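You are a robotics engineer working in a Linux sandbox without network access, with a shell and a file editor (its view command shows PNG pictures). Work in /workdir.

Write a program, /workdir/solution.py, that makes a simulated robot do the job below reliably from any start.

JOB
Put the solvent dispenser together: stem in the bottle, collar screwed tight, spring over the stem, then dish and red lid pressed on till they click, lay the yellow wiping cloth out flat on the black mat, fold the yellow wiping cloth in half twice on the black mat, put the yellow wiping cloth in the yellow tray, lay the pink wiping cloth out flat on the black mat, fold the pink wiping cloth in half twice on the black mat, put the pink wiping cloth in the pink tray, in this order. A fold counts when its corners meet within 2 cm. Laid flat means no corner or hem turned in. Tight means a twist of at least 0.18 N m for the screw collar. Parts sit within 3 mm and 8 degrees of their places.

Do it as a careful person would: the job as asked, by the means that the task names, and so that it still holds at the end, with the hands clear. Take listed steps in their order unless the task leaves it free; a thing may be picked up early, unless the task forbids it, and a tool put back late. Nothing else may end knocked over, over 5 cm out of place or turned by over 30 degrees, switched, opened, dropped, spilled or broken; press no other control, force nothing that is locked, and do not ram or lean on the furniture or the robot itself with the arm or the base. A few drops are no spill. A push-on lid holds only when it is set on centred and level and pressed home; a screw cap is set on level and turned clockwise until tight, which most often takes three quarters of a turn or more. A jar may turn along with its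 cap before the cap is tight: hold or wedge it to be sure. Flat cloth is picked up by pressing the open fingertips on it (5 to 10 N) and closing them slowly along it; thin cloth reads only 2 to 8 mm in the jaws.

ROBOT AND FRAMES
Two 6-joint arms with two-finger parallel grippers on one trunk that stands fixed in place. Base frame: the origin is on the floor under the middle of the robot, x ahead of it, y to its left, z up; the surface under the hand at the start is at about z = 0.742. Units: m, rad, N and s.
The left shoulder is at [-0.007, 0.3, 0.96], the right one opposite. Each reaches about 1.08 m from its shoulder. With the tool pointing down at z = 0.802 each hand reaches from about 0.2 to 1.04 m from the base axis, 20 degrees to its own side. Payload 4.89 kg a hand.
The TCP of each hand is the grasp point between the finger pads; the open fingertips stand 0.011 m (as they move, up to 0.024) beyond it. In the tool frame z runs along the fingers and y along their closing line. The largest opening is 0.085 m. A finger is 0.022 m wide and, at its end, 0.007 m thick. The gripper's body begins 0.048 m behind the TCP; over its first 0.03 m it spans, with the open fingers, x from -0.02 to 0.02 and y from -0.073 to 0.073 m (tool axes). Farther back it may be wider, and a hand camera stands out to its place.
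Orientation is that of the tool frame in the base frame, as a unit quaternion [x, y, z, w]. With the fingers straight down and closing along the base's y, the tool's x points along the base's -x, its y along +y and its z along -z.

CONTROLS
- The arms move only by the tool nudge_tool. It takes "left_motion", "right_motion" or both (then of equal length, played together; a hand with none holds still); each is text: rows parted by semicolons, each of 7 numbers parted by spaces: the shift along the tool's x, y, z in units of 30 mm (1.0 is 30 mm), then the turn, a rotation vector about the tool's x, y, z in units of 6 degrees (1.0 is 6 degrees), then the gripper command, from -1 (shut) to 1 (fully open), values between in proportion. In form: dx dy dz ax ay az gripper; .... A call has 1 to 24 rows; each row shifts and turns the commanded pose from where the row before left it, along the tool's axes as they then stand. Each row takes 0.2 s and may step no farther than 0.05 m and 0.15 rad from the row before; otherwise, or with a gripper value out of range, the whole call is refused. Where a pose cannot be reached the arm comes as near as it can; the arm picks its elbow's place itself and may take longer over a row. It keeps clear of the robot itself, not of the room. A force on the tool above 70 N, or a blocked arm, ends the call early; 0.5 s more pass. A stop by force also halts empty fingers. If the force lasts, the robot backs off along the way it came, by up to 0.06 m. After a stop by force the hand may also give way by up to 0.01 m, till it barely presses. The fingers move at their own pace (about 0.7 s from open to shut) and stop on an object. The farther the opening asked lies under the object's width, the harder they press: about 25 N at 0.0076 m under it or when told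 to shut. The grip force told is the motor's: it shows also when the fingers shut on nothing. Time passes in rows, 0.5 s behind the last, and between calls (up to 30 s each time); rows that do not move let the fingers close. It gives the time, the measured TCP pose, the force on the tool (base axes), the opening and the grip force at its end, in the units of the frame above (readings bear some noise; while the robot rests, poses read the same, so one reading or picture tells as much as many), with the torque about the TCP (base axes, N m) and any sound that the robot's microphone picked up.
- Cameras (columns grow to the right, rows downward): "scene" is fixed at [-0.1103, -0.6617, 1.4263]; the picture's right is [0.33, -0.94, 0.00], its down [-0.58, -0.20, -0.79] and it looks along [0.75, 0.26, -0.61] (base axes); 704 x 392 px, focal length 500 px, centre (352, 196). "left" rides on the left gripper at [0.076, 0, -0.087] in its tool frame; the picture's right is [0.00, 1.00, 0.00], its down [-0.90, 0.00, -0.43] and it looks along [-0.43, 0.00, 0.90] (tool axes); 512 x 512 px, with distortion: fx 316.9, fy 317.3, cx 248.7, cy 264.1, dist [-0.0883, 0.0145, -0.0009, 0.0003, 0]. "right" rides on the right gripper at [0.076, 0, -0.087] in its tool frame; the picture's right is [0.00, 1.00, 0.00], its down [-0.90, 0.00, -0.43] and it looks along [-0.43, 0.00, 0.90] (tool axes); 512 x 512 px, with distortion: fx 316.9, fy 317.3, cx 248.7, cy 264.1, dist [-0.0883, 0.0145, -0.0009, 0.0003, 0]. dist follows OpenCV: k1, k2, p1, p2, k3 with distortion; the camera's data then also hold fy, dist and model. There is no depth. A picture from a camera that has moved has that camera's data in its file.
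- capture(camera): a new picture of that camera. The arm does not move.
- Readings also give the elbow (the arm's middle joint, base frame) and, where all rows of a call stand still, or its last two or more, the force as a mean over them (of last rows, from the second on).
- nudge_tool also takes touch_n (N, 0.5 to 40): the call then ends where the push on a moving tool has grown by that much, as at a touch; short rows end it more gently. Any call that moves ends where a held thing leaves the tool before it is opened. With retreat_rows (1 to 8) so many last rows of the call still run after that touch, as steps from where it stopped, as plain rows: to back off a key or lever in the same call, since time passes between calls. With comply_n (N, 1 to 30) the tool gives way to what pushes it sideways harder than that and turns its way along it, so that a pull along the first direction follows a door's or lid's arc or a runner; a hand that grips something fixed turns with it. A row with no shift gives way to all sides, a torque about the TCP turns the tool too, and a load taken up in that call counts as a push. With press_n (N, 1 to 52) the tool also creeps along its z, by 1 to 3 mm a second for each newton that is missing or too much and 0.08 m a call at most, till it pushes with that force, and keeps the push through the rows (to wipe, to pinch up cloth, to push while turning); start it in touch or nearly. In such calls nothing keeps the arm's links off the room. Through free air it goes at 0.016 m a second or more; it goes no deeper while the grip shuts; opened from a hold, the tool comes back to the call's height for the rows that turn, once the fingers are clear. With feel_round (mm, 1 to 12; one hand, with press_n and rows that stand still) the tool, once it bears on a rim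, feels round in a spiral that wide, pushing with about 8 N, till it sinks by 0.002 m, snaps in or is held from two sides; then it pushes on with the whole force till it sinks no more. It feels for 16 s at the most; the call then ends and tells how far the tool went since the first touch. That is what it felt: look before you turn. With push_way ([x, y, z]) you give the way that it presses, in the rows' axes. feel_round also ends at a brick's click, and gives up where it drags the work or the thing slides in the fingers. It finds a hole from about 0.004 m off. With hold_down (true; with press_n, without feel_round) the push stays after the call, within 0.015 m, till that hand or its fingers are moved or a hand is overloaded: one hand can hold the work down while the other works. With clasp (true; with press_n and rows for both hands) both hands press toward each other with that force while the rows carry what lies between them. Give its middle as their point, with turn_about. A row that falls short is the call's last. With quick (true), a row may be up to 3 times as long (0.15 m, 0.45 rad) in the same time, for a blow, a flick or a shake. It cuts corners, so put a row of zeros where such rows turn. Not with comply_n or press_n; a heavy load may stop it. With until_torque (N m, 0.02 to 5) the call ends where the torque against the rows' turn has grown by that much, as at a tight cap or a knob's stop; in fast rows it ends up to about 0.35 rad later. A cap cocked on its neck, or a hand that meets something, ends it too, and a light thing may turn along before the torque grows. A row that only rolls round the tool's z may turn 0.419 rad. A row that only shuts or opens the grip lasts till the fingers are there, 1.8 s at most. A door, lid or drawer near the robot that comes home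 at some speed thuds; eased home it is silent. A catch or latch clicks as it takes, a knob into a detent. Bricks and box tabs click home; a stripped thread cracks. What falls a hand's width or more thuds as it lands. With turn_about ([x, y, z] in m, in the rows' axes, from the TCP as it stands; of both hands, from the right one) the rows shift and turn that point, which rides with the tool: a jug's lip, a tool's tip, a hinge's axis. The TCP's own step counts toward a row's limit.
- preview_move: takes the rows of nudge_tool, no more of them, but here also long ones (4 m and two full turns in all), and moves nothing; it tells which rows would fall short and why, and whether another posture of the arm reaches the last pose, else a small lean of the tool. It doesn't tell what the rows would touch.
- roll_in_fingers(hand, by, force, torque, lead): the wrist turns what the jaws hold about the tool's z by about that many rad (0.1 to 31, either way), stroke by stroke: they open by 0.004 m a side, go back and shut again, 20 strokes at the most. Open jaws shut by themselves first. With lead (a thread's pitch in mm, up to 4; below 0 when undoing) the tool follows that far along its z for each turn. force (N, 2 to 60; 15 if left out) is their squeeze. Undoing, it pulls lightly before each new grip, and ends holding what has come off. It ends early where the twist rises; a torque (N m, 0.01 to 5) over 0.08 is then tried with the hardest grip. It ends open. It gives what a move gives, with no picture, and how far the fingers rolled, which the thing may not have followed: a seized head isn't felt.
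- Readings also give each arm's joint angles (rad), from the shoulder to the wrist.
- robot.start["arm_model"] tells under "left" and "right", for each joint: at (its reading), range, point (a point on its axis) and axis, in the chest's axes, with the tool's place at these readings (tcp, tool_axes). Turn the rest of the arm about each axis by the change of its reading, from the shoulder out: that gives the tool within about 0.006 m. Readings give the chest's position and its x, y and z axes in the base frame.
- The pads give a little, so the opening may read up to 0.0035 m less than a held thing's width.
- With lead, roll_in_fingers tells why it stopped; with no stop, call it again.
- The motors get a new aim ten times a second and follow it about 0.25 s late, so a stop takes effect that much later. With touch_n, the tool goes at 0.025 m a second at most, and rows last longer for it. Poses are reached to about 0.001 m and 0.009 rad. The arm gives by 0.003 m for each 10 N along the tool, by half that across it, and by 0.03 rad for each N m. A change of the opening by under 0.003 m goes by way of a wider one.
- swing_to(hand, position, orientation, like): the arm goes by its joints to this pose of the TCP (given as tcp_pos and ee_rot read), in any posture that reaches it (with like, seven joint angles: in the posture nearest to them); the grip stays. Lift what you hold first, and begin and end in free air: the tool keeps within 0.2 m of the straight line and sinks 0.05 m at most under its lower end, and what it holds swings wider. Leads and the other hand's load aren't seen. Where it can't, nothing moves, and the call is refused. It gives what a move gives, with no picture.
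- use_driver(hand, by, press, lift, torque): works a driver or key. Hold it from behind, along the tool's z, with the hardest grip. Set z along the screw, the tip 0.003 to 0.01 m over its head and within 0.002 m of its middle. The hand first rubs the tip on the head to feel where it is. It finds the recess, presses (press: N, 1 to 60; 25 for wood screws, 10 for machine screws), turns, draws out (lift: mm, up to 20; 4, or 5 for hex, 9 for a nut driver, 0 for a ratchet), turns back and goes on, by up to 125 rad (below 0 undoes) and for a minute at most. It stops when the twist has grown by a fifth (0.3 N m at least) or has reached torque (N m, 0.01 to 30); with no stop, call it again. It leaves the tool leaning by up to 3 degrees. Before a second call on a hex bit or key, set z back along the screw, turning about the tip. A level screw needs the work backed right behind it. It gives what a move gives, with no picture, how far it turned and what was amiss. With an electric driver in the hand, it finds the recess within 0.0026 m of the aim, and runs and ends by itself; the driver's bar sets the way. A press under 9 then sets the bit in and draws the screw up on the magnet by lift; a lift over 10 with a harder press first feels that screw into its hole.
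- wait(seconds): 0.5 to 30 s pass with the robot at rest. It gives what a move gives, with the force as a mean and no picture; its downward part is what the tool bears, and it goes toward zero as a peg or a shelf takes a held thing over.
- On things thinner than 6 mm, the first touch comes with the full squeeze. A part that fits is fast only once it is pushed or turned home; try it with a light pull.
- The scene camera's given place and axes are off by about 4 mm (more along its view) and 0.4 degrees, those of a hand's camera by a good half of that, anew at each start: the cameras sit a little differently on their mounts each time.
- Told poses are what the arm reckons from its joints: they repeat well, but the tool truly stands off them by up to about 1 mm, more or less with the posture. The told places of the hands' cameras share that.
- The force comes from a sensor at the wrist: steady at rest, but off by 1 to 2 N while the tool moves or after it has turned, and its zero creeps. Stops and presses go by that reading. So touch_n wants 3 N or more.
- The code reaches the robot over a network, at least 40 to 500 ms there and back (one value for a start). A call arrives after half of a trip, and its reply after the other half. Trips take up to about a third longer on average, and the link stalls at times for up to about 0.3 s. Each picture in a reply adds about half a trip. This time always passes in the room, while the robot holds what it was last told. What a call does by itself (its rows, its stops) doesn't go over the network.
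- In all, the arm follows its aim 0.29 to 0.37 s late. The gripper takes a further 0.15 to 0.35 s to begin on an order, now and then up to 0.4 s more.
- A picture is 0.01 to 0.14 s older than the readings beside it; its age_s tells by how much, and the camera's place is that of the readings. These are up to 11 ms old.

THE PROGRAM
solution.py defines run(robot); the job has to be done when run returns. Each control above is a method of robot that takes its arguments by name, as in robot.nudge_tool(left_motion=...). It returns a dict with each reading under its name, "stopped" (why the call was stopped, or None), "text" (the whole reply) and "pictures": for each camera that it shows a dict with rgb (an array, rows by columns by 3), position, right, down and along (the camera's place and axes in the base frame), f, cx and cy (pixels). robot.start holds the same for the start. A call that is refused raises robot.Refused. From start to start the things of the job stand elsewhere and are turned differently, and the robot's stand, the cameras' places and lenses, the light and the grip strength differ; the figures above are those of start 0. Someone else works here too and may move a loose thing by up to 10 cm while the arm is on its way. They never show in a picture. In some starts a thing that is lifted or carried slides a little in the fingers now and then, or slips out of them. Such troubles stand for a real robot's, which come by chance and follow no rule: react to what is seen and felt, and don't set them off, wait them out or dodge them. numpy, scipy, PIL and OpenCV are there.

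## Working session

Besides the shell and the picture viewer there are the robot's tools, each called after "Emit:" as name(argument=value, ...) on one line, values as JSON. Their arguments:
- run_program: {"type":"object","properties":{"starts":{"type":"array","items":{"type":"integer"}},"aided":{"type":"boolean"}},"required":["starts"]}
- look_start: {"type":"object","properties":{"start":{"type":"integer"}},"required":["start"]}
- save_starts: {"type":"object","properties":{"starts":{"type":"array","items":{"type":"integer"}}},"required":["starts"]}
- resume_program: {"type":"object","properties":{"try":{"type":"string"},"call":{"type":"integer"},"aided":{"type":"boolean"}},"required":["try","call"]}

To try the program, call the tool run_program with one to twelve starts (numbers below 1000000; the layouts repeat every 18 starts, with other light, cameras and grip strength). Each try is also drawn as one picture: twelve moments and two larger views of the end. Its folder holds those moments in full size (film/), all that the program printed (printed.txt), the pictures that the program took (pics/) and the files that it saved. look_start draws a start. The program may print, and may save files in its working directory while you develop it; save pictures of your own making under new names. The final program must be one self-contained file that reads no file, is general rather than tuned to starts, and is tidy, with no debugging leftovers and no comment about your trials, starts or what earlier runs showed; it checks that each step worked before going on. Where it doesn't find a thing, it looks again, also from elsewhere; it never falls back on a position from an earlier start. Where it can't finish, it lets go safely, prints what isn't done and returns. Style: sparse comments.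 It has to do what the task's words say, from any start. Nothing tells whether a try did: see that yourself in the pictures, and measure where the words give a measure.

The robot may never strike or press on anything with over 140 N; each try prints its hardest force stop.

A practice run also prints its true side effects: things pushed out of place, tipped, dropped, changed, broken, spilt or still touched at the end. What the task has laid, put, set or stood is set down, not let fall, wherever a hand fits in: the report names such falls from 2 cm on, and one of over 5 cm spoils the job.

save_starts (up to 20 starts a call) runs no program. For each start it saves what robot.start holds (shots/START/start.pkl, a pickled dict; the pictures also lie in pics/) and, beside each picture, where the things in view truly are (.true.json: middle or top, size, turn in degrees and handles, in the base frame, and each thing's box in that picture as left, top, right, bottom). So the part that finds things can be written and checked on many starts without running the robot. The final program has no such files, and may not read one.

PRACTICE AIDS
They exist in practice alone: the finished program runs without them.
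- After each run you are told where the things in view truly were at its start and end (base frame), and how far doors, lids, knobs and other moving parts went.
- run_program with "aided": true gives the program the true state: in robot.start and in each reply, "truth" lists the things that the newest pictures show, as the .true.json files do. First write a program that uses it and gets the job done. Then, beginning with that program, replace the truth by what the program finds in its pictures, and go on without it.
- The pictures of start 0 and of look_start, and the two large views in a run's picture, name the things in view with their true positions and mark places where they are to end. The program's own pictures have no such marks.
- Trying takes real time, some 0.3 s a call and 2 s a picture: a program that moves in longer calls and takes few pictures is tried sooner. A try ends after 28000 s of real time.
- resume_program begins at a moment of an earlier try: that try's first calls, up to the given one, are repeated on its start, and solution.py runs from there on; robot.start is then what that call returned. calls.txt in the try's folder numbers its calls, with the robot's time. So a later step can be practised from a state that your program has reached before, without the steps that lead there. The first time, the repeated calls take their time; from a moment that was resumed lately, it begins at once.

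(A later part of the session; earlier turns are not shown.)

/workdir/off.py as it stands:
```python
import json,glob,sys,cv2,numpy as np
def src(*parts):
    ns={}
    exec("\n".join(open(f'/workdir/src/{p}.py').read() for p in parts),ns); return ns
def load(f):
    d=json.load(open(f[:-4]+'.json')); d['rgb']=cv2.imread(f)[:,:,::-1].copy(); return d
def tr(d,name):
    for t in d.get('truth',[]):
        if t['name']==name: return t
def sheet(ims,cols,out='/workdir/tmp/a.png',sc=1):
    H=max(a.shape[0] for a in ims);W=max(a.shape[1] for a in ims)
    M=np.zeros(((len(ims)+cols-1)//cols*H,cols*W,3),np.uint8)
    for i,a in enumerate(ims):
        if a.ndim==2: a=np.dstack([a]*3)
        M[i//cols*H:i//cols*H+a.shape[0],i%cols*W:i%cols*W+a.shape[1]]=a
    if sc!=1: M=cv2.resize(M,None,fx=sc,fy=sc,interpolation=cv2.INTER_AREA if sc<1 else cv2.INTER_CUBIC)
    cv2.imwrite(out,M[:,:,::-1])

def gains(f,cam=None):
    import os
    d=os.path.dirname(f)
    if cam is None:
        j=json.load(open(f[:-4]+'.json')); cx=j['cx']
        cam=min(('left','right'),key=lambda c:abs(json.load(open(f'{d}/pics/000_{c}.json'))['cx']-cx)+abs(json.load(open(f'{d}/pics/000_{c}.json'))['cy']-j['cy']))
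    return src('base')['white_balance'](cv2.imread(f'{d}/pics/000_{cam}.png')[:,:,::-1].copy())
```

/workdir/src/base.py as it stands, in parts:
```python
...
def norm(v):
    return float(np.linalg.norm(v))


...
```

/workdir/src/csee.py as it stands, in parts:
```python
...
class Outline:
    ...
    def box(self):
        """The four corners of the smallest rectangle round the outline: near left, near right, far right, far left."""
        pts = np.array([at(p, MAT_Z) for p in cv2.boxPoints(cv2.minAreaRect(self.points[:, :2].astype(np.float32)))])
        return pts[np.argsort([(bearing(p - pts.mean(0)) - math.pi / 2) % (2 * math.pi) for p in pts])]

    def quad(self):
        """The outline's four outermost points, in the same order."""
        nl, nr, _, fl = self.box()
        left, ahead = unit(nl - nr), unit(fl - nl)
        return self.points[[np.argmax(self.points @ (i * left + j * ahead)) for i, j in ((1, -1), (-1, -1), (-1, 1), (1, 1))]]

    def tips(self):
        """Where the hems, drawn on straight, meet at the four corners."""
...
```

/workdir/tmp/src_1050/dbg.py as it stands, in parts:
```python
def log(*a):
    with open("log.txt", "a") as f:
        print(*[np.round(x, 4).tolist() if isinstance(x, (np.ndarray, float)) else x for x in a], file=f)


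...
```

```bash
cd /workdir && cat z33.py z34.py z35.py story.py; cat t9.py
```

```text
from off import *
import re,os
ns=src('base','see','csee','rig','dbg')
ims=[]
thr=float(sys.argv[1])
def top(f,g,c,half=(.17,.17),cell=.0012):
    v=ns['View'](load(f),g)
    a,l=np.meshgrid(np.arange(half[0],-half[0],-cell),np.arange(half[1],-half[1],-cell),indexing='ij')
    P=np.stack([c[0]+a,c[1]+l,0*a+.745],-1)
    im=v.sample(v.rgb,P)
    return np.clip((im.astype(float)-20)*1.3,0,255).astype(np.uint8),lambda p:(int((c[1]+half[1]-p[1])/cell),int((c[0]+half[0]-p[0])/cell))
for r in sorted(sum((glob.glob('runs/%s*'%b) for b in sys.argv[2:]),[])):
    fs=sorted(glob.glob(r+'/s*_*.png'),key=lambda f:int(re.search(r'/s(\d+)_',f).group(1)))
    if not fs: continue
    g=gains(fs[0],'right'); new=False
    for f in fs:
        tag=f.split('_')[-1][:-4]
        if tag not in('lay','fold1'): continue
        d=json.load(open(f[:-4]+'.json')); ts=[t for t in d['truth'] if 'wiping' in t['name']]
        if tag=='lay':
            ts=[t for t in ts if t['lies_open']>.9]
            if ts:
                name=ts[0]['name']; C0=np.array(ts[0]['own_corners']); new=True; flat=f
                order=[int(np.argmax(C0@np.array(k))) for k in ((-1,1,0),(1,1,0),(1,-1,0),(-1,-1,0))]
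            continue
        t=[t for t in ts if t['name']==name]
        if not t or not new: continue
        new=False
        C=np.array(t[0]['own_corners'])[order]
        e=max(np.linalg.norm((C[1]-C[0])[:2]),np.linalg.norm((C[2]-C[3])[:2]))
        Q=C0[order]
        skew=np.degrees(np.arctan2(-(Q[0]+Q[1]-Q[2]-Q[3])[0],(Q[0]+Q[1]-Q[2]-Q[3])[1]))
        print(r[-8:],name[:4],'B' if order.index(1) in(1,3) else 'R','L2-L1',np.round(1000*(C[1]-C[0])[:2]),'L3-L4',np.round(1000*(C[2]-C[3])[:2]),'e %.0f'%(e*1000),'skew %.1f'%skew,'sides',np.round(1000*np.linalg.norm(Q-np.roll(Q,-1,0),axis=1)),'z',np.round(1000*(Q[:,2]-.742)),'mid',np.round(Q.mean(0)[:2],3))
        if e*1000>=thr:
            for ff,CC in((flat,Q),(f,C)):
                im,px=top(ff,g,Q.mean(0))
                for c,col in zip(CC,((255,255,255),(0,255,0),(0,0,255),(255,0,0))): cv2.circle(im,px(c),3,col,-1)
                cv2.putText(im,'%s %.0f'%(r[-2:],e*1000),(2,14),0,.5,(0,255,255),1); ims.append(im)
sheet(ims,6)
# fold-1 pinch place against the outcome
from off import *
import re,os,ast,pickle
ns=src('base','see','csee','rig','dbg')
rows=[]
for r in sorted(sum((glob.glob('runs/%s*'%b) for b in sys.argv[1:]),[])):
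    fs=sorted(glob.glob(r+'/s*_*.png'),key=lambda f:int(re.search(r'/s(\d+)_',f).group(1)))
    if not fs or not os.path.exists(r+'/trace.txt'): continue
    pin=[]
    T=open(r+'/trace.txt').read().split('\n')
    for a,b in zip(T,T[1:]):
        if "'press_n': 7" in a and "'press_n': 7" in b and a.split()[1]=='l' and a.split()[0]==b.split()[0]:
            tips=[]
            for l in(a,b):
                p,e=[np.array(ast.literal_eval(x)) for x in re.findall(r'\[[^\]]*\]',l)[:2]]
                tips.append(p+ns['down'](*e)[:,2]*.0237)
            pin.append((float(a.split()[0]),tips,[float(re.search(r'gap (\S+)',l).group(1)) for l in(a,b)]))
    new=False; used=0
    for f in fs:
        tag=f.split('_')[-1][:-4]
        if tag not in('lay','fold1'): continue
        d=json.load(open(f[:-4]+'.json')); ts=[t for t in d['truth'] if 'wiping' in t['name']]
        if tag=='lay':
            ts=[t for t in ts if t['lies_open']>.9]
            if ts:
                name=ts[0]['name']; C0=np.array(ts[0]['own_corners']); new=True; flat=f
                order=[int(np.argmax(C0@np.array(k))) for k in ((-1,1,0),(1,1,0),(1,-1,0),(-1,-1,0))]
            continue
        t=[t for t in ts if t['name']==name]
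        if not t or not new: continue
        new=False
        C=np.array(t[0]['own_corners'])[order]; Q=C0[order]
        c=[(np.linalg.norm((p[1][0]+p[1][1])[:2]/2-Q.mean(0)[:2]),i) for i,p in enumerate(pin) if i>=used]
        c=[i for e,i in c if e<.02]
        if not c: continue
        used=c[0]+1; tm,tips,gaps=pin[c[0]]
        out=[]
        for tip,far,near,off in((tips[0],Q[1],Q[0],C[1]-C[0]),(tips[1],Q[2],Q[3],C[2]-C[3])):
            u=(far-near)[:2]/np.linalg.norm((far-near)[:2])
            out+=[(far-tip)[:2]@u*1000,(tip-near)[:2]@u*1000,off[0]*1000,off[1]*1000,abs(np.cross(u,(tip-far)[:2]))*1000]
        B=order.index(1) in(1,3)
        rows.append([int(r[5:8]),int(r[r.index('start')+5:]),B]+out+gaps+[flat])
pickle.dump(rows,open('tmp/f1.pkl','wb'))
import cv2
im=np.full((500,1300,3),255,np.uint8)
for k in(0,1):
    for x in range(120,152,5): cv2.line(im,(k*650+(x-120)*20,0),(k*650+(x-120)*20,500),(220,220,220)); cv2.putText(im,str(x),(k*650+(x-120)*20,490),0,.4,(0,0,0))
    for y in range(-40,41,10): cv2.line(im,(k*650,250-y*6),(k*650+620,250-y*6),(220,220,220)); cv2.putText(im,str(y),(k*650,250-y*6),0,.4,(0,0,0))
    for R in rows: cv2.circle(im,(int(k*650+(R[3+5*k]-120)*20),int(250-R[5+5*k]*6)),4,(255,0,0) if R[2] else (0,0,255),-1)
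cv2.imwrite('tmp/a.png',im); print(len(rows))
from off import *
import re,os
out={'R':[],'B':[]}
for r in sorted(sum((glob.glob('runs/%s*'%b) for b in sys.argv[1:]),[])):
    fs=sorted(glob.glob(r+'/s*_*.json'),key=lambda f:int(re.search(r'/s(\d+)_',f).group(1)))
    cur=None
    for f in fs:
        tag=f.split('_')[-1][:-5]
        if tag not in('lay','fold1','mid','matside','trayside'): continue
        d=json.load(open(f)); ts=[t for t in d['truth'] if 'wiping' in t['name']]
        if tag=='lay':
            ts=[t for t in ts if t['lies_open']>.9]
            if ts:
                name=ts[0]['name']; C=np.array(ts[0]['own_corners']); new=True
                order=[int(np.argmax(C@np.array(k))) for k in ((-1,1,0),(1,1,0),(1,-1,0),(-1,-1,0))]
            continue
        t=[t for t in ts if t['name']==name]
        if not t: continue
        C=np.array(t[0]['own_corners'])[order]*1000
        I=lambda a:' '.join('%3d'%x for x in np.round(a).ravel())
        if tag=='fold1' and new:
            new=False
            e=max(np.linalg.norm((C[1]-C[0])[:2]),np.linalg.norm((C[2]-C[3])[:2]))
            cur=[r[6:8]+' '+r[-2:]+' F1 '+I((C[1]-C[0])[:2])+'|'+I((C[2]-C[3])[:2])]
            if e<17: out['B' if order.index(1) in(1,3) else 'R'].append(cur)
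        elif tag in('matside','trayside'):
            D=C[:,None]-C
            cur.append(' %s y%s x4%3d z%s =%2.0f'%(tag[0].upper(),I((C[1:]-C[0])[:,1]),(C[3]-C[0])[0],I((C[2:]-C[0])[:,2]),np.linalg.norm(D[...,:2],axis=-1).max()))
for k in out:
    print(k)
    for c in out[k]: print(''.join(c))
import sys,glob,re
# one line per run: the sequence of steps
for r in sorted(glob.glob('runs/%s*'%sys.argv[1])):
    out=[]; op=None
    for l in open(r+'/log.txt'):
        w=l.split() or ['']
        if l.startswith('  T'):
            m=re.search(r'\]\] ([\d.]+)',l); 
            out.append({'lay':'','heap':'PICK','fold1':'F1','fold2':'F2'}.get(w[1],w[1])+('(%s)'%m.group(1).lstrip('0') if w[1]=='lay' else ''))
        elif w[0]=='took': out.append(w[1][0]+('A' if w[2]=='0.014' else 'Q')+('' if float(w[3])>=.0008 else '-'))
        elif w[0]=='closed' and w[1]=='0.032': out.append('RELAY')
        elif w[0]=='pinched':
            g=eval(l[8:l.index(']')+1]); out.append('miss' if min(g)<=.0003 else 'p'+'/'.join('%.0f'%(1000*x) for x in g))
        elif w[0] in('unroll','smooth'): out.append(w[0])
        elif w[0]=='scooped': out.append('sc%.1f'%(1000*float(w[2])))
        elif w[0] in('TROUBLE','FAILED'): out.append('!!'+' '.join(w[1:])[-42:]+'!!')
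        elif w[0]=='end': out.append('END '+re.search(r'spread (\S+)',l).group(1))
        elif w[0]=='PACKET': out.append(w[1]+' '+re.search(r'spread (\S+)',l).group(1))
        elif w[0]=='settle': out.append('SETTLE')
        elif w[0]=='behind' and w[1]=='True': out.append('BEHIND')
        elif w[0]=='LOST': out.append(l.strip())
        elif w[0] in('DISPENSER','CLOTH'): out.append('['+l.strip()+']\n   ')
        elif w[0]=='DONE': out.append(l.strip())
    print(r[9:],' '.join(out))
from mock import *
import traceback
ns=src('base','see','csee','rig','dbg','cdbg','disp','cloth','main','p'); globals().update(ns)
for k in ('keep','draw','scene','flip','peek_tray','corners_now','save'): ns[k]=lambda *a,**k:None
ns['log']=print
class O:
    whole=True
    def __init__(s,c,w,d,a=0):
        s.q=c+np.array([(-d/2,w/2,0),(-d/2,-w/2,0),(d/2,-w/2,0),(d/2,w/2,0)])@turn(UP*a).T; s.middle=c
    def box(s): return s.q
    def quad(s): return s.q
    def outset(s,p): return .014
for n,mat in ((13,vec(.65,-.485,.742)),(13,vec(.55,-.335,.742)),(13,vec(.55,-.485,.742))):
    r=Fake(n,'/workdir/runs/016_start162/s27_lay3.png'); os.chdir('/workdir/tmp/m')
    rig=Rig(r); rig.wall=mat[0]+.445; c=Cloth(rig,mat,'yellow',[]); c.look(mat,1.0)
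    c.tray=Tray(O(mat+vec(.2,-.29,0),.19,.19,.1).q)
    c.folded=lambda centre,w,s: O(centre,w,.139,.03)
    c.locate_tray=lambda:None
    def T(name,f):
        try: print(name,'->',f())
        except Trouble as t: print(name,'TROUBLE',t)
        except Exception: traceback.print_exc()
    o=O(mat,.278,.278,.05)
    T('relay',lambda:c.relay(o.q[0],o.q[1],True)); T('relay',lambda:c.relay(o.q[0],o.q[1],False))
    T('f1',lambda:c.fold_across(o))
    o=O(mat-vec(.05,0,0),.278,.139,.05)
    T('f2',lambda:c.fold_along(o))
    o=O(mat+vec(-.05,.08,0),.139,.139,.05)
    T('settle',lambda:c.settle(o))
    T('meet',lambda:c.corners_meet(o.q[3],0.0,[o.q[3]]))
    T('stow',lambda:c.stow(o))
    T('pick',lambda:c.pick_up(None))
    T('down',lambda:c.set_down())
    clear_hands(rig); print(rig.pose('left')[0],rig.pose('right')[0])
```

```bash
cd /workdir && cat > z36.py <<'E'
# estimated far tips against the true far corners of flat cloths
from off import *
import re,os
ns=src('base','see','csee','rig','dbg')
ns['log']=lambda *a:None
out=[]
for r in sorted(sum((glob.glob('runs/%s*'%b) for b in sys.argv[1:]),[])):
    fs=sorted(glob.glob(r+'/s*_*.png'),key=lambda f:int(re.search(r'/s(\d+)_',f).group(1)))
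    if not fs: continue
    g=gains(fs[0],'right'); last=None
    for f in fs:
        tag=f.split('_')[-1][:-4]
        if tag=='lay': last=f
        if tag=='fold1' and last:
            d=json.load(open(last[:-4]+'.json')); ts=[t for t in d['truth'] if 'wiping' in t['name'] and t['lies_open']>.9]
            if ts:
                C=np.array(ts[0]['own_corners']); Q=C[[int(np.argmax(C@np.array(k))) for k in ((-1,1,0),(-1,-1,0),(1,-1,0),(1,1,0))]]
                v=ns['View'](load(last),g)
                tray=ns['Tray'](np.array([[0,0,0],[.19,0,0],[.19,.19,0],[0,.19,0.]]))
                o=ns['find_cloth'](v,ts[0]['name'].split()[0],Q.mean(0),tray)
                if o:
                    T=np.array(o.tips()); e=np.round(1000*(T-Q)[:,0],1); out.append(e)
                    print(r[-4:],e,np.round(1000*np.linalg.norm(T[[0,1]]-T[[3,2]],axis=1)),np.round(1000*np.linalg.norm((Q[[0,1]]-Q[[3,2]])[:,:2],axis=1)))
            last=None
print(np.median(out,0),np.std(out,0))
E
python3 z36.py 038; python3 z34.py 038 036 034 032
```

```text
1047 [4.4 6.5 1.  8.8] [278. 265.] [274. 270.]
1047 [ 0.  -1.2  2.9  5.2] [274. 277.] [269. 273.]
1047 [ 1.1 -0.1  5.4 13.3] [280. 277.] [269. 271.]
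1048 [-5.2 -6.9  2.2  5. ] [274. 278.] [264. 269.]
1048 [-1.7 -1.1  9.1  5.2] [281. 275.] [274. 265.]
1049 [-3.6 -2.1  1.8  1.6] [277. 277.] [272. 273.]
1049 [ 1.3 -3.4  4.5  2.5] [272. 273.] [271. 265.]
1050 [-3.9 -1.7  5.6  1.6] [279. 280.] [273. 273.]
1050 [0.3 5.2 6.6 3.9] [279. 276.] [275. 275.]
1050 [-0.7 -1.2  3.8  5.2] [281. 279.] [275. 274.]
1051 [-4.2  0.3  3.9  3.1] [276. 279.] [269. 275.]
1052 [ 1.  13.7  4.6 12. ] [276. 267.] [265. 276.]
1052 [-1.   1.7  5.1  7.1] [279. 272.] [271. 269.]
1053 [-2.9 -0.8  3.5  5.2] [281. 279.] [273. 275.]
1053 [-0.4 -1.6  1.8  1.8] [277. 276.] [275. 272.]
1053 [ 0.5 -3.3  3.4  2.2] [274. 284.] [272. 277.]
1054 [-2.9  0.3  0.8  3.9] [281. 273.] [274. 272.]
1054 [-1.4 -0.3 -0.7  2.9] [277. 271.] [273. 271.]
1055 [-0.3  1.7  5.1  2.3] [275. 277.] [272. 273.]
1055 [2.9 0.  6.2 6.4] [276. 281.] [272. 275.]
1056 [-4.8 -1.9  2.6  4.1] [280. 278.] [271. 274.]
1056 [-1.3  7.   3.9  3.6] [278. 273.] [273. 276.]
1057 [-3.   6.1  7.6  4.5] [281. 267.] [273. 265.]
1058 [-0.5  7.   0.1  4.2] [274. 270.] [269. 277.]
1058 [-0.3 -1.3  2.8  3.5] [275. 277.] [271. 273.]
1058 [ -2.3 -12.9   0.7   4.8] [280. 267.] [272. 253.]
[-0.85 -0.55  3.65  4.15] [2.2829345  5.00381068 2.32156408 2.83222423]
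77
/workdir/z34.py:40: DeprecationWarning: Arrays of 2-dimensional vectors are deprecated. Use arrays of 3-dimensional vectors instead. (deprecated in NumPy 2.0)
  out+=[(far-tip)[:2]@u*1000,(tip-near)[:2]@u*1000,off[0]*1000,off[1]*1000,abs(np.cross(u,(tip-far)[:2]))*1000]
```

View /workdir/tmp/a.png

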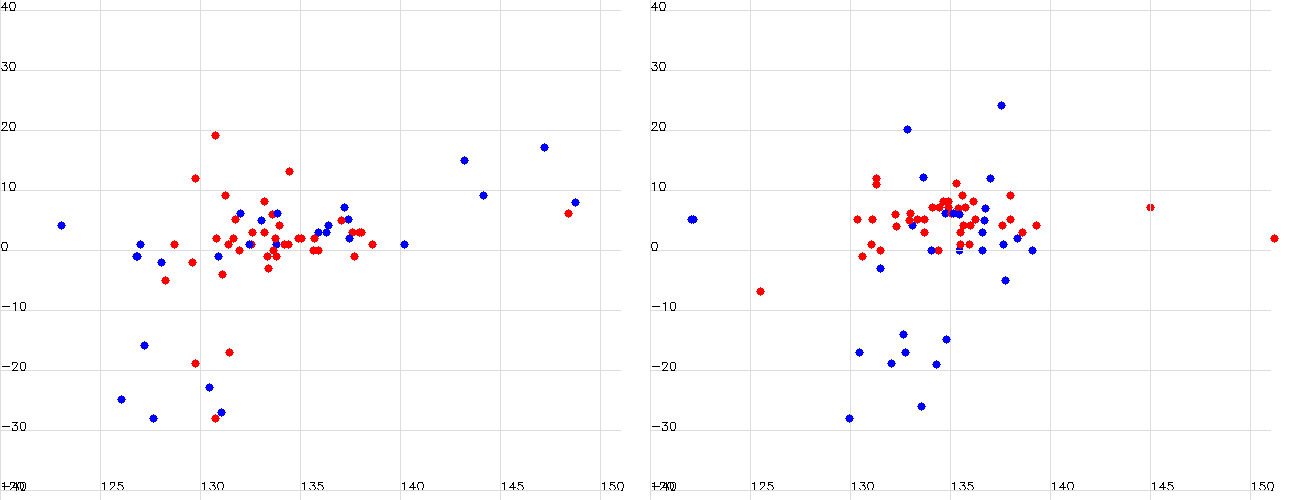

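```bash
cd /workdir && cat > z36.py <<'E'
# estimated far tips against the true far corners of flat cloths
from off import *
import re,os
ns=src('base','see','csee','rig','dbg')
ns['log']=lambda *a:None
out=[]
for r in sorted(sum((glob.glob('runs/%s*'%b) for b in sys.argv[1:]),[])):
    fs=sorted(glob.glob(r+'/s*_*.png'),key=lambda f:int(re.search(r'/s(\d+)_',f).group(1)))
    if not fs: continue
    g=gains(fs[0],'right'); last=None
    for f in fs:
        tag=f.split('_')[-1][:-4]
        if tag=='lay': last=f
        if tag=='fold1' and last:
            d=json.load(open(last[:-4]+'.json')); ts=[t for t in d['truth'] if 'wiping' in t['name'] and t['lies_open']>.9]
            if ts:
                C=np.array(ts[0]['own_corners']); Q=C[[int(np.argmax(C@np.array(k))) for k in ((-1,1,0),(-1,-1,0),(1,-1,0),(1,1,0))]]
                v=ns['View'](load(last),g)
                tray=ns['Tray'](np.array([[0,0,0],[.19,0,0],[.19,.19,0],[0,.19,0.]]))
                o=ns['find_cloth'](v,ts[0]['name'].split()[0],Q.mean(0),tray)
                if o:
                    row=[]
                    for T in (np.array(o.tips()),o.quad(),o.box()):
                        row+=list(1000*(T-Q)[2:,0])
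                    for T in (np.array(o.tips()),o.quad(),o.box()):
                        row+=[1000*((T[1]+T[2])/2-Q[2])[0]+136.5,1000*((T[0]+T[3])/2-Q[3])[0]+136.5]
                    out.append(row)
            last=None
out=np.array(out)
np.set_printoptions(precision=1,suppress=True,linewidth=200)
print(len(out)); print('tipsR tipsL quadR quadL boxR boxL | mids')
for q in (5,25,50,75,95): print(q,np.percentile(out,q,axis=0))
E
python3 z36.py 038 036 034
```

```text
63
tipsR tipsL quadR quadL boxR boxL | mids
5 [-1.1  0.9 -2.7 -2.4  0.8  0.8 -2.4 -1.3 -2.9 -2.6 -2.5 -3.7]
25 [ 1.7  2.2 -0.6 -1.4  3.3  2.1  0.4  0.  -1.1 -0.6 -0.5 -1.7]
50 [ 3.2  4.3  0.3 -0.3  5.3  3.4  1.6  1.7  0.9  0.9  1.4 -0.3]
75 [5.2 5.5 1.2 1.3 6.9 5.  3.9 4.4 2.4 2.  3.6 1.5]
95 [ 7.5  8.7  3.8  4.6 10.9  8.3  7.5  6.9  5.4  4.1  6.2  4.8]
```

```bash
cd /workdir && python3 z34.py 038 2>/dev/null; python3 -c "
import pickle,numpy as np
R=pickle.load(open('tmp/f1.pkl','rb'))
A=np.array([r[3:13] for r in R]); np.set_printoptions(precision=1,suppress=True,linewidth=200)
print(np.percentile(A,[10,50,90],axis=0))"; python3 z36.py 038
```

```text
26
[[126.9  80.4 -26.5 -15.   24.5  90.  135.7 -17.  -12.5  19.5]
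 [131.3 140.2   0.    6.5  27.9 132.4 140.7   4.5   7.   24.2]
 [192.1 144.2   3.5  15.5  50.9 135.3 179.2   8.5  11.   44. ]]
26
tipsR tipsL quadR quadL boxR boxL | mids
5 [ 0.3  1.6 -2.2 -1.   1.8  1.3 -0.3 -0.4 -2.6 -0.7 -2.1 -2.6]
25 [ 1.9  3.  -0.5 -0.3  3.5  2.7  0.6  0.9 -0.5  0.4 -0.4 -0.8]
50 [3.6 4.1 0.4 0.7 5.2 4.2 1.7 1.6 0.7 1.1 1.4 0.3]
75 [5.1 5.2 1.3 2.  7.8 5.9 4.4 4.  2.3 1.9 3.9 1.9]
95 [ 7.3 11.2  3.7  3.6 10.5  8.2  7.9  8.8  5.2  4.1  6.2  5.4]
```

```bash
cd /workdir && python3 -c "
import pickle,numpy as np
R=pickle.load(open('tmp/f1.pkl','rb'))
A=np.array([r[1:13] for r in R]); np.set_printoptions(precision=1,suppress=True,linewidth=200)
A=A[(abs(A[:,2]-133)<12)&(abs(A[:,7]-133)<12)]
print(A); print(np.median(A,0))"
```

```text
[[1047.     0.   129.8  144.2  -19.    18.    27.7  131.3  138.7   11.    15.    22.3]
 [1047.     0.   128.7  140.4    1.     7.    29.7  134.4  138.6    0.     6.    20.2]
 [1047.     0.   129.6  139.    -2.    10.    29.   134.1  137.     7.     8.    20.9]
 [1048.     0.   130.8  133.5   19.    23.    26.4  133.   136.1    5.     8.    24.2]
 [1049.     0.   134.2  136.8    1.     6.    38.1  135.3  129.7   11.     4.    15.5]
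 [1050.     1.   128.1  147.    -2.    -2.    30.8  134.1  141.1    0.    -3.    18.6]
 [1050.     0.   131.4  143.6    1.     6.    28.8  130.4  143.6    5.     8.    19.6]
 [1052.     1.   123.1  142.2    4.   -21.    21.2  132.8  143.2  -17.   -13.    25.1]
 [1052.     1.   127.   144.1    1.   -20.    24.1  130.5  138.6  -17.   -17.    24.2]
 [1053.     0.   132.   141.4    0.     9.    27.1  135.1  140.     6.     5.    23.5]
 [1053.     1.   131.1  144.2  -27.    12.    26.3  135.2  137.1    6.     9.    21.9]
 [1054.     0.   133.8  140.2    2.     5.    25.2  134.5  137.6    7.    11.    24.6]
 [1055.     0.   130.8  141.4  -28.    22.    25.9  131.1  141.9    5.    22.    24.7]
 [1055.     1.   126.8  145.2   -1.   -16.    28.   130.   145.1  -28.   -15.    23.8]
 [1056.     0.   131.1  140.2   -4.     7.    24.8  133.7  140.4    3.    11.    25.9]
 [1056.     1.   130.5  142.7  -23.    -1.    24.2  134.8  141.2  -15.    -3.    23.8]
 [1058.     1.   126.1  142.9  -25.    11.    25.9  136.7  140.3    5.    10.    24.2]
 [1058.     0.   131.7  139.6    2.     7.    26.2  137.6  135.4    4.     3.    19.4]
 [1058.     1.   132.   140.1    6.   -14.    25.7  132.1  120.9  -19.   -12.    23.1]]
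[1053.     0.   130.8  141.4    0.     7.    26.3  134.1  138.7    5.     6.    23.5]
```

```bash
cd /workdir && python3 z35.py 038 036 032; python3 story.py 038 | cut -c1-1200
```

```text
R
32 09 F1   3   4|  4   5 M y -4  16   3 x4 -3 z 11  15 =22 T y -1  12  -2 x4 -5 z 12  11 =15
32 10 F1   3   6|  7  10 M y  4  10 -13 x4-35 z  4  36 =42 T y  2   8  -8 x4 -6 z  3  12 =16
32 11 F1   1   4|  5   9 M y -7   8   4 x4 -2 z 17  14 =17 T y  2   4   1 x4 -3 z 18  10 =10
32 16 F1   1   6|  7  10 M y  2  22  20 x4 -8 z  0   7 =22 T y  3   3   2 x4  3 z  2   9 = 7
32 18 F1   0   9|  8   9 M y  6  15  11 x4 -4 z  2  15 =15 T y  3  10  -1 x4  1 z  2  12 =11
32 19 F1   0   5|  8   8 M y  4   6   2 x4 -8 z  5   7 = 9 T y  4   5  -2 x4 -3 z  4   5 = 7
32 20 F1   3   6|  5   5 M y  3 -17 -15 x4-29 z  1  30 =42 T y -2 -24 -18 x4-15 z 13  22 =28
36 35 F1   1   8|  1  15 M y  6  11  12 x4-16 z  0  11 =20 T y  4   3  -7 x4 -4 z  4  10 =12
36 36 F1   9   7|  5   8 M y  2  11   5 x4 -8 z 22  22 =17 T y  3   6  -6 x4 -5 z 11  12 =12
36 37 F1  -5   6|  9  10 M y  5  19  14 x4-14 z  3   6 =20 T y  4   8  -4 x4 -7 z  5   9 =12
36 38 F1   0   5|  5   5 M y  1   6  -1 x4 -7 z 18  18 = 8
36 38 F1  12  11| -7  12 M y  7  11   9 x4  8 z  4  19 =15 T y  2   2 -11 x4  3 z  7  14 =16
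36 39 F1   2   7|  1   8
36 39 F1   2   7|  4  10 M y  6   7  -1 x4 -9 z 10  17 =13 T y -1   0 -11 x4-12 z  7  14 =19
36 44 F1   2   8|  7  12 M y  2  -7 -19 x4-14 z 13  19 =28 M y  2  -9 -24 x4 -7 z 13  18 =28
36 45 F1   0   8|  6   9 M y  3   4   0 x4 -8 z  3  13 = 9 T y -4  -7 -22 x4-13 z  4   8 =26
36 46 F1  -1   6| -1  13 M y -1  10   3 x4 -7 z  0  16 =14 T y  1   5 -12 x4  2 z  3  14 =20
36 46 F1   2   6|  3  11 M y-12  20   6 x4  5 z  9  13 =35
36 46 F1   3  12| 12   6 M y 12  11   2 x4-18 z 15  12 =22 M y  5   4 -15 x4-13 z 11  10 =24
38 47 F1   1   7|  0   6 M y  5   2  -1 x4  6 z 18  24 = 8 T y  2  -2 -16 x4 10 z 18  16 =21
38 47 F1  -2  10|  7   8 M y  8   4  -7 x4 -6 z 26  28 =16 T y  4   0 -21 x4  4 z 24  22 =25
38 49 F1   0   5|  3  10 M y  3 -31 -43 x4  1 z 18   9 =46 M y  3 -37 -53 x4  1 z 20   9 =56
38 49 F1   1   6| 11   4 M y  3 -16 -40 x4 -8 z 30  12 =44 M y  4  17 -40 x4-15 z  7  18 =57
38 50 F1   1   6|  5   8 M y  4   6   2 x4 -3 z 12  11 = 6 T y  3   3  -8 x4  3 z 11   9 =11
38 51 F1   2   5|  5  11 M y  2   9   7 x4 -7 z  1   8 =11 T y  7   9  -1 x4  0 z  4   8 =10
38 53 F1   0   9|  6   5 M y  4  23  16 x4 -2 z  2   9 =23 M y  4  15   9 x4 -2 z  4   9 =15 T y  4   5  -1 x4  2 z  4   9 = 6
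38 54 F1   2   5|  7  11 M y  1  -5 -10 x4-19 z  7  15 =25 M y  3  -2 -22 x4 -4 z  6   6 =26
38 54 F1   3   7|  8  10 M y  2   7   3 x4 -3 z  9  21 = 8 T y  2   2 -12 x4  2 z  9  18 =14
38 56 F1  -4   7|  3  11 M y  5  11   8 x4 -3 z  1  16 =11 T y  4   5 -10 x4  8 z  5  14 =17
38 58 F1   2   7|  4   3 M y  5  11  -5 x4 -2 z 11  25 =16 T y  5   6 -13 x4  5 z  9  19 =20
B
32 10 F1   5  -4|  6  -5
32 14 F1   1  -8| -5  -9
32 18 F1   3  -3|  0  -2 M y -1   4  -3 x4  1 z  4   6 = 7 T y  2   1 -14 x4  3 z  7   5 =16
32 20 F1   3  -2|  6  -5 M y -4  11   1 x4 -9 z  2   6 =16 T y  0   6 -11 x4 -6 z  3   6 =17
36 36 F1   1   2|  4  -4 M y -2   6 -10 x4 -7 z 11  19 =17
36 42 F1  12  -3|  5  -8 M y-18  18 -12 x4-16 z -4   7 =41
36 45 F1 -16   3|-14   3
36 45 F1   0   0|  8  -5 M y -2   4  -7 x4 -8 z 19  15 =11
38 50 F1  -2  -2|  0  -3 M y -2   8 -10 x4  1 z 11  10 =18 T y  1  10  -7 x4  0 z  9   9 =17
38 53 F1  -2   1|  2   3 M y -1   8 -19 x4  7 z  5  18 =27 M y -4   0 -24 x4 10 z  4  13 =26
38 57 F1   3   1| -1  -3 M y  2  18  -8 x4 -5 z  0  22 =27 M y  1   7 -19 x4 -8 z  3  20 =27
start1047 [DISPENSER DONE 239.5]
    (.34) PICK p2 lA rQ (.49) RELAY p2/3 (.75) RELAY p2/2 (.92) unroll (.98) RELAY miss (.95) PICK p2 lA rQ (.66) RELAY p2/2 (.95) unroll (.97) p2/2 F1 !!ners of the yellow cloth do not meet 559.2!! (.52) PICK p2 lA rQ (.36) PICK p3 lA rQ (.64) RELAY p2/2 (.94) unroll (.98) p2/2 F1 sc6.5 F2 mat 8/est8 sc7.9 tray 21/est23 !!loth does not lie folded in its tray 843.5!! (.26) PICK p2 lA rQ (.59) RELAY p2/2 (.93) unroll (.95) p2/2 F1 sc4.3 F2 mat 16/est17 sc8.5 tray 25/est23 !!oth does not lie folded in its tray 1076.9!! !!there were too many attempts 1086.1!!
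start1048 [DISPENSER DONE 199.3]
    (.33) PICK p4 lA rQ (.67) RELAY p2/3 (.96) unroll (.99) RELAY p2/2 (.91) unroll (.99) p2/2 F1 sc4.8 F2 mat 32/est24 SETTLE sc8.4 F2 mat 27/est17 sc4.1 tray 21/est23 !!loth does not lie folded in its tray 482.9!! (.26) PICK p2 lA rQ (.64) RELAY p3/6 (.62) RELAY p2/2 (.65) PICK p2 lA rQ- rQ (.54) RELAY p2/2 (.93) unroll (.98) p2/2 F1 !!ners of the yellow cloth do not meet 835.3!! (.52) PICK miss (.51) PICK miss (.5) PICK p2 lA rQ (.54) RELAY p2/3 (.56) RELAY p2/3 (.52) PICK p4 lA rQ (.52) !!there were too many attempts 1107.0!! !!there were too many attempts 1115.8!!
start1049 [DISPENSER DONE 246.8]
    (.34) PICK p3 lA rQ (.34) PICK p2 lA rQ (.52) RELAY p2/2 (.92) unroll (.98) p2/2 F1 sc12.9 F2 mat 46/est38 SETTLE sc3.9 F2 mat 56/est43 !!ners of the yellow cloth do not meet 551.1!! (.25) PICK p2 lA rA lA rQ (.32) PICK p4 lA rQ (.45) PICK p2 lA rQ (.55) RELAY p2/2 (.84) unroll (.84) RELAY p2/2 (.94) unroll (.98) p2/2 F1 sc8.0 F2 mat 44/est99 SETTLE sc3.7 F2 mat 57/est37 !!ers of the yellow cloth do not meet 1049.3!! !!there were too many attempts 1059.2!!
start1050 LOST stem LOST stem [DISPENSER DONE 297.8]
    (.32) PICK p2 lA rQ (.33) PICK p2 lA rQ- rQ (.51) RELAY p2/2 (.95) unroll (.99) RELAY p2/2 (.96) unroll (1.0) p2/2 F1 !!ners of the yellow cloth do not meet 593.8!! (.53) PICK miss (.53) PICK p2 lA rQ (.6) RELAY p3/2 (.98) unroll (.99) p2/2 F1 sc10.4 F2 mat 18/est17 sc10.4 tray 17/est15 [CLOTH DONE yellow 835.5]
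    (.27) PICK p3 lA- lA rQ (.65) RELAY p2/4 (.97) unroll (.99) p2/2 F1 sc8.0 F2 mat 6/est4 sc10.4 tray 11/est12 [CLOTH DONE pink 1063.8]
   
start1051 [DISPENSER DONE 216.0]
    (.34) PICK p3 lA rQ (.63) RELAY p2/3 (.93) unroll (.98) p2/2 F1 sc5.6 F2 mat 11/est13 sc6.8 tray 10/est10 [CLOTH DONE yellow 453.0]
    (.31) PICK miss (.31) PICK p2 lA rQ- rQ (.53) RELAY miss (.52) RELAY p3/2 (.46) PICK p2 lA rQ (.59) RELAY p2/2 (.8) unroll (.95) smooth (.97) smooth (.98) RELAY p2/2 (.86) unroll (.94) RELAY p2/2 (.87) unroll (.97) smooth (.98) smooth (.98) PICK p2 lA rQ (.58) PICK p2 lA rQ (.33) !!there were too many attempts 1059.0!! !!there were too many attempts 1068.1!!
start1052 [DISPENSER DONE 238.4]
    (.34) PICK p5 lA rQ (.36) PICK miss (.37) PICK p2 lA rA lA rQ (.64) RELAY p3/2 (.93) unroll (.97) p2/2 F1 sc3.8 F2 mat 31/est35 SETTLE sc7.7 F2 !!ners of the yellow cloth do not meet 654.0!! (.26) PICK miss (.25) PICK miss (.25) PICK p2 lA rQ (.62) RELAY p3/3 (.94) unroll (.99) p2/2 F1 sc4.6 F2 !!ners of the yellow cloth do not meet 913.9!! (.26) PICK p2 lA rQ (.77) RELAY p2/2 (.9) !!there were too many attempts 1055.4!! !!there were too many attempts 1067.1!!
start1053 [DISPENSER DONE 208.1]
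    (.33) PICK p4 lA rQ (.55) RELAY p2/3 (.92) unroll (.98) p2/2 F1 sc3.6 F2 mat 23/est20 SETTLE sc5.2 F2 mat 15/est6 sc6.8 tray 6/est5 [CLOTH DONE yellow 448.9]
    (.28) PICK p2 lA rQ (.55) RELAY miss (.52) RELAY p3/3 (.89) unroll (1.0) p2/2 F1 !!orners of the pink cloth do not meet 622.4!! (.53) PICK miss (.53) PICK p2 lA rQ- rQ (.51) RELAY miss (.51) RELAY p3/4 (.49) PICK p2 lA rQ (.52) RELAY p2/2 (.94) unroll (.99) smooth (1.0) p2/2 F1 sc8.8 F2 mat 27/est30 SETTLE sc4.8 F2 mat 26/est26 !!rners of the pink cloth do not meet 1005.5!! (.26) PICK miss (.26) PICK p2 !! cloth was not carried to its place 1065.4!! !!there were too many attempts 1075.8!!
start1054 [DISPENSER DONE 246.0]
    (.32) PICK p5 lA rQ (.57) RELAY p2/2 (.95) unroll (.97) p2/2 F1 sc8.8 F2 mat 25/est26 SETTLE sc2.4 F2 mat 26/est24 !!ners of the yellow cloth do not meet 481.0!! (.27) PICK p2 lA rQ (.49) RELAY p2/2 (.91) unroll (.97) p2/2 F1 sc7.6 F2 mat 8/est10 sc10.4 tray 14/est15 [CLOTH DONE yellow 726.8]
    (.3) PICK p2 lA rQ (.33) PICK p2 lA rQ (.48) PICK miss (.48) PICK p2 lA rQ (.6) RELAY p2/2 (.96) !!there were too many attempts 1060.5!! !!there were too many attempts 1069.7!!
start1055 [DISPENSER DONE 218.7]
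    (.34) PICK p4 lA rQ (.55) RELAY p2/2 (.91) unroll (.98) p2/2 F1 !!ners of the yellow cloth do not meet 399.0!! (.54) PICK p2 lA rQ (.36) PICK miss (.35) PICK p2 lA rQ (.59) RELAY p2/2 (.92) unroll (1.0) p2/2 F1 !!ners of the yellow cloth do not meet 683.2!! (.54) PICK miss (.52) PICK p2 lA- lA rQ (.68) RELAY p3/8 (.62) PICK miss (.62) RELAY p4/4 (.63) PICK p2 lA rQ (.4) PICK miss (.41) PICK p2 lA- lA- lA rQ (.36) !!there were too many attempts 1106.4!! !!there were too many attempts 1115.5!!
start1056 [DISPENSER DONE 226.4]
    (.37) PICK p3 lA rQ (.63) RELAY p2/2 (.8) unroll (.9) RELAY p3/2 (.9) unroll (.98) p2/2 F1 sc4.3 F2 mat 11/est8 sc4.3 tray 17/est19 [CLOTH DONE yellow 485.3]
    (.29) PICK miss (.32) PICK p2 lA- lA- lA rQ (.58) RELAY p2/2 (.84) unroll (.89) RELAY p2/2 (.92) unroll (.98) p2/2 F1 sc8.9 F2 mat 25/est15 sc6.5 tray 26/est19 [CLOTH DONE pink 820.2]
   
start1057 [DISPENSER DONE 232.5]
    (.34) PICK p4 lA rQ (.4) PICK p1 !!w cloth was not carried to its place 342.6!! (.29) PICK p3 lA rQ (.34) PICK p2 lA rQ (.6) RELAY p2/2 (.33) PICK p3 lA rQ- rQ (.55) RELAY p3/2 (.93) unroll (.97) RELAY p2/3 (.92) unroll (.97) p2/2 F1 sc10.4 F2 mat 27/est30 SETTLE sc8.0 F2 mat 27/est28 !!ners of the yellow cloth do not meet 799.7!! (.25) PICK miss (.24) PICK p2 lA rQ- rQ (.52) RELAY p3/3 (.56) RELAY p3/2 (.47) PICK p2 lA rQ (.59) RELAY p3/2 (.85) !!there were too many attempts 1067.9!! !!there were too many attempts 1075.6!!
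start1058 [DISPENSER DONE 295.8]
    (.34) PICK p3 lA rQ (.38) PICK miss (.38) PICK p2 lA rQ (.59) RELAY p3/2 (.94) unroll (.98) p2/2 F1 sc7.6 F2 mat 26/est14 sc4.4 tray 29/est15 [CLOTH DONE yellow 597.5]
    (.29) PICK p2 lA rQ (.54) RELAY p2/3 (.82) unroll (.82) RELAY p2/3 (.91) unroll (.98) p2/2 F1 sc3.6 F2 mat 16/est19 sc6.4 tray 20/est22 !!loth does not lie folded in its tray 857.8!! (.26) PICK miss (.26) PICK p4 lA rQ (.71) RELAY p2/3 (.95) p2/2 F1 sc3.2 F2 !!rners of the pink cloth do not meet 1088.0!! !!there were too many attempts 1096.0!!
```

```bash
cd /workdir && cat > z37.py <<'E'
import sys,glob,re,ast,numpy as np
rows=[]
for r in sorted(sum((glob.glob('runs/%s*'%b) for b in sys.argv[1:]),[])):
    L=open(r+'/log.txt').read().split('\n'); order=None; new=False
    for i,l in enumerate(L):
        if l.startswith('  T lay'):
            C=np.array(ast.literal_eval(l[l.index('[['):l.index(']]')+2])); order=[int(np.argmax(C@np.array(k))) for k in ((-1,1,0),(1,1,0),(1,-1,0),(-1,-1,0))]; new=True
        if l.startswith('  T fold1') and new and L[i+1].startswith('fold misfit'):
            new=False
            C=np.array(ast.literal_eval(l[l.index('[['):l.index(']]')+2]))[order]*1000
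            a,b=(C[1]-C[0])[:2],(C[2]-C[3])[:2]
            rows.append((max(np.linalg.norm(a),np.linalg.norm(b)),r[5:8]+r[-2:],np.round(a).astype(int),np.round(b).astype(int),L[i+1][12:]))
for x in sorted(rows,key=lambda x:x[0]): print('%3.0f'%x[0],*x[1:])
E
python3 z37.py 038 036 034
```

```text
  3 03850 [-2 -2] [ 0 -3] [6.0, 5.0, 5.0, 5.0] area 1.0272
  3 03857 [3 1] [-1 -3] [7.0, 5.0, 9.0, 7.0] area 0.9937
  4 03853 [-2  1] [2 3] [8.0, 7.0, 13.0, 4.0] area 1.0002
  4 03427 [ 4 -2] [0 1] [7.0, 6.0, 6.0, 6.0] area 1.0414
  6 03636 [1 2] [ 4 -4] [9.0, 7.0, 6.0, 6.0] area 1.0518
  6 03433 [3 5] [1 6] [8.0, 5.0, 5.0, 7.0] area 1.032
  6 03427 [4 3] [4 5] [10.0, 4.0, 6.0, 7.0] area 1.0286
  7 03428 [3 1] [6 3] [7.0, 7.0, 6.0, 5.0] area 1.0296
  7 03638 [0 5] [5 5] [8.0, 4.0, 4.0, 12.0] area 1.025
  7 03847 [1 7] [0 6] [9.0, 4.0, 8.0, 7.0] area 1.0236
  7 03858 [2 7] [4 3] [9.0, 6.0, 5.0, 7.0] area 1.0437
  8 03425 [ 5 -5] [ 7 -4] [10.0, 5.0, 9.0, 5.0] area 1.0341
  8 03639 [2 7] [1 8] [9.0, 4.0, 4.0, 6.0] area 1.0311
  8 03428 [7 4] [6 6] [9.0, 5.0, 7.0, 8.0] area 1.029
  9 03427 [ 7 -5] [ 2 -3] [8.0, 6.0, 7.0, 5.0] area 1.0405
  9 03853 [0 9] [6 5] [8.0, 4.0, 5.0, 7.0] area 1.0312
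  9 03645 [0 0] [ 8 -5] [9.0, 6.0, 8.0, 10.0] area 1.0337
  9 03850 [1 6] [5 8] [10.0, 5.0, 3.0, 9.0] area 1.0466
 10 03434 [5 5] [5 9] [7.0, 5.0, 7.0, 8.0] area 1.0372
 10 03849 [0 5] [ 3 10] [7.0, 4.0, 5.0, 8.0] area 1.012
 11 03847 [-2 10] [7 8] [11.0, 5.0, 11.0, 11.0] area 1.0182
 11 03639 [2 7] [ 4 10] [12.0, 3.0, 4.0, 10.0] area 1.028
 11 03424 [1 8] [6 9] [9.0, 4.0, 7.0, 9.0] area 1.0178
 11 03645 [0 8] [6 9] [10.0, 4.0, 5.0, 10.0] area 1.0333
 11 03432 [-1  4] [ 5 10] [9.0, 3.0, 5.0, 9.0] area 1.028
 11 03429 [-1  8] [ 3 11] [9.0, 3.0, 7.0, 7.0] area 1.0255
 11 03636 [9 7] [5 8] [10.0, 5.0, 5.0, 10.0] area 1.0358
 11 03646 [2 6] [ 3 11] [7.0, 4.0, 4.0, 7.0] area 1.0203
 11 03856 [-4  7] [ 3 11] [13.0, 4.0, 6.0, 9.0] area 1.0302
 12 03849 [1 6] [11  4] [7.0, 4.0, 4.0, 11.0] area 1.0222
 12 03432 [-3  3] [ 0 12] [8.0, 2.0, 5.0, 8.0] area 1.0146
 12 03851 [2 5] [ 5 11] [10.0, 4.0, 4.0, 11.0] area 1.0181
 12 03424 [6 5] [ 7 10] [8.0, 5.0, 5.0, 12.0] area 1.0266
 12 03642 [12 -3] [ 5 -8] [7.0, 5.0, 10.0, 7.0] area 1.0204
 13 03854 [3 7] [ 8 10] [10.0, 5.0, 4.0, 10.0] area 1.0391
 13 03646 [-1  6] [-1 13] [9.0, 3.0, 5.0, 8.0] area 1.0209
 13 03854 [2 5] [ 7 11] [12.0, 5.0, 4.0, 12.0] area 1.0312
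 13 03646 [ 3 12] [12  6] [9.0, 5.0, 6.0, 10.0] area 1.0183
 13 03429 [2 9] [ 9 10] [13.0, 6.0, 5.0, 16.0] area 1.0585
 13 03637 [-5  6] [ 9 10] [11.0, 3.0, 5.0, 12.0] area 1.0214
 14 03644 [2 8] [ 7 12] [10.0, 4.0, 4.0, 13.0] area 1.0312
 15 03635 [1 8] [ 1 15] [12.0, 4.0, 3.0, 11.0] area 1.0301
 16 03638 [12 11] [-7 12] [11.0, 2.0, 8.0, 8.0] area 1.0146
 16 03645 [-16   3] [-14   3] [11.0, 14.0, 7.0, 10.0] area 1.0853
 17 03635 [-17   0] [2 3] [4.0, 6.0, 4.0, 5.0] area 1.0248
 20 03431 [13 15] [ 8 13] [13.0, 4.0, 3.0, 12.0] area 1.0321
 20 03434 [-1  1] [20 -2] [11.0, 6.0, 5.0, 5.0] area 1.0512
 21 03852 [  4 -21] [-17 -13] [12.0, 2.0, 17.0, 15.0] area 0.9869
 22 03858 [  6 -14] [-19 -12] [15.0, 11.0, 14.0, 11.0] area 1.0488
 23 03638 [-17  15] [ 4 18] [20.0, 5.0, 20.0, 8.0] area 1.0252
 23 03856 [-23  -1] [-15  -3] [8.0, 10.0, 7.0, 11.0] area 1.0435
 24 03852 [  1 -20] [-17 -17] [14.0, 6.0, 11.0, 18.0] area 1.0292
 26 03847 [-19  18] [11 15] [15.0, 7.0, 19.0, 15.0] area 1.0332
 27 03640 [  1 -11] [ -9 -25] [13.0, 2.0, 6.0, 17.0] area 1.0131
 27 03858 [-25  11] [ 5 10] [12.0, 9.0, 14.0, 10.0] area 1.0277
 29 03850 [-26  13] [ 9 11] [11.0, 15.0, 14.0, 16.0] area 1.0462
 29 03642 [ -3 -29] [15 -1] [3.0, 4.0, 4.0, 6.0] area 0.9979
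 30 03853 [-27  12] [6 9] [12.0, 16.0, 15.0, 16.0] area 1.0626
 30 03848 [19 23] [5 8] [8.0, 3.0, 5.0, 9.0] area 1.0029
 30 03434 [-28  11] [12  9] [15.0, 13.0, 16.0, 16.0] area 1.0667
 31 03848 [-29  11] [-3  6] [10.0, 14.0, 14.0, 18.0] area 1.0455
 32 03855 [ -1 -16] [-28 -15] [17.0, 13.0, 16.0, 18.0] area 1.0487
 36 03855 [-28  22] [ 5 22] [24.0, 12.0, 22.0, 17.0] area 1.058
```

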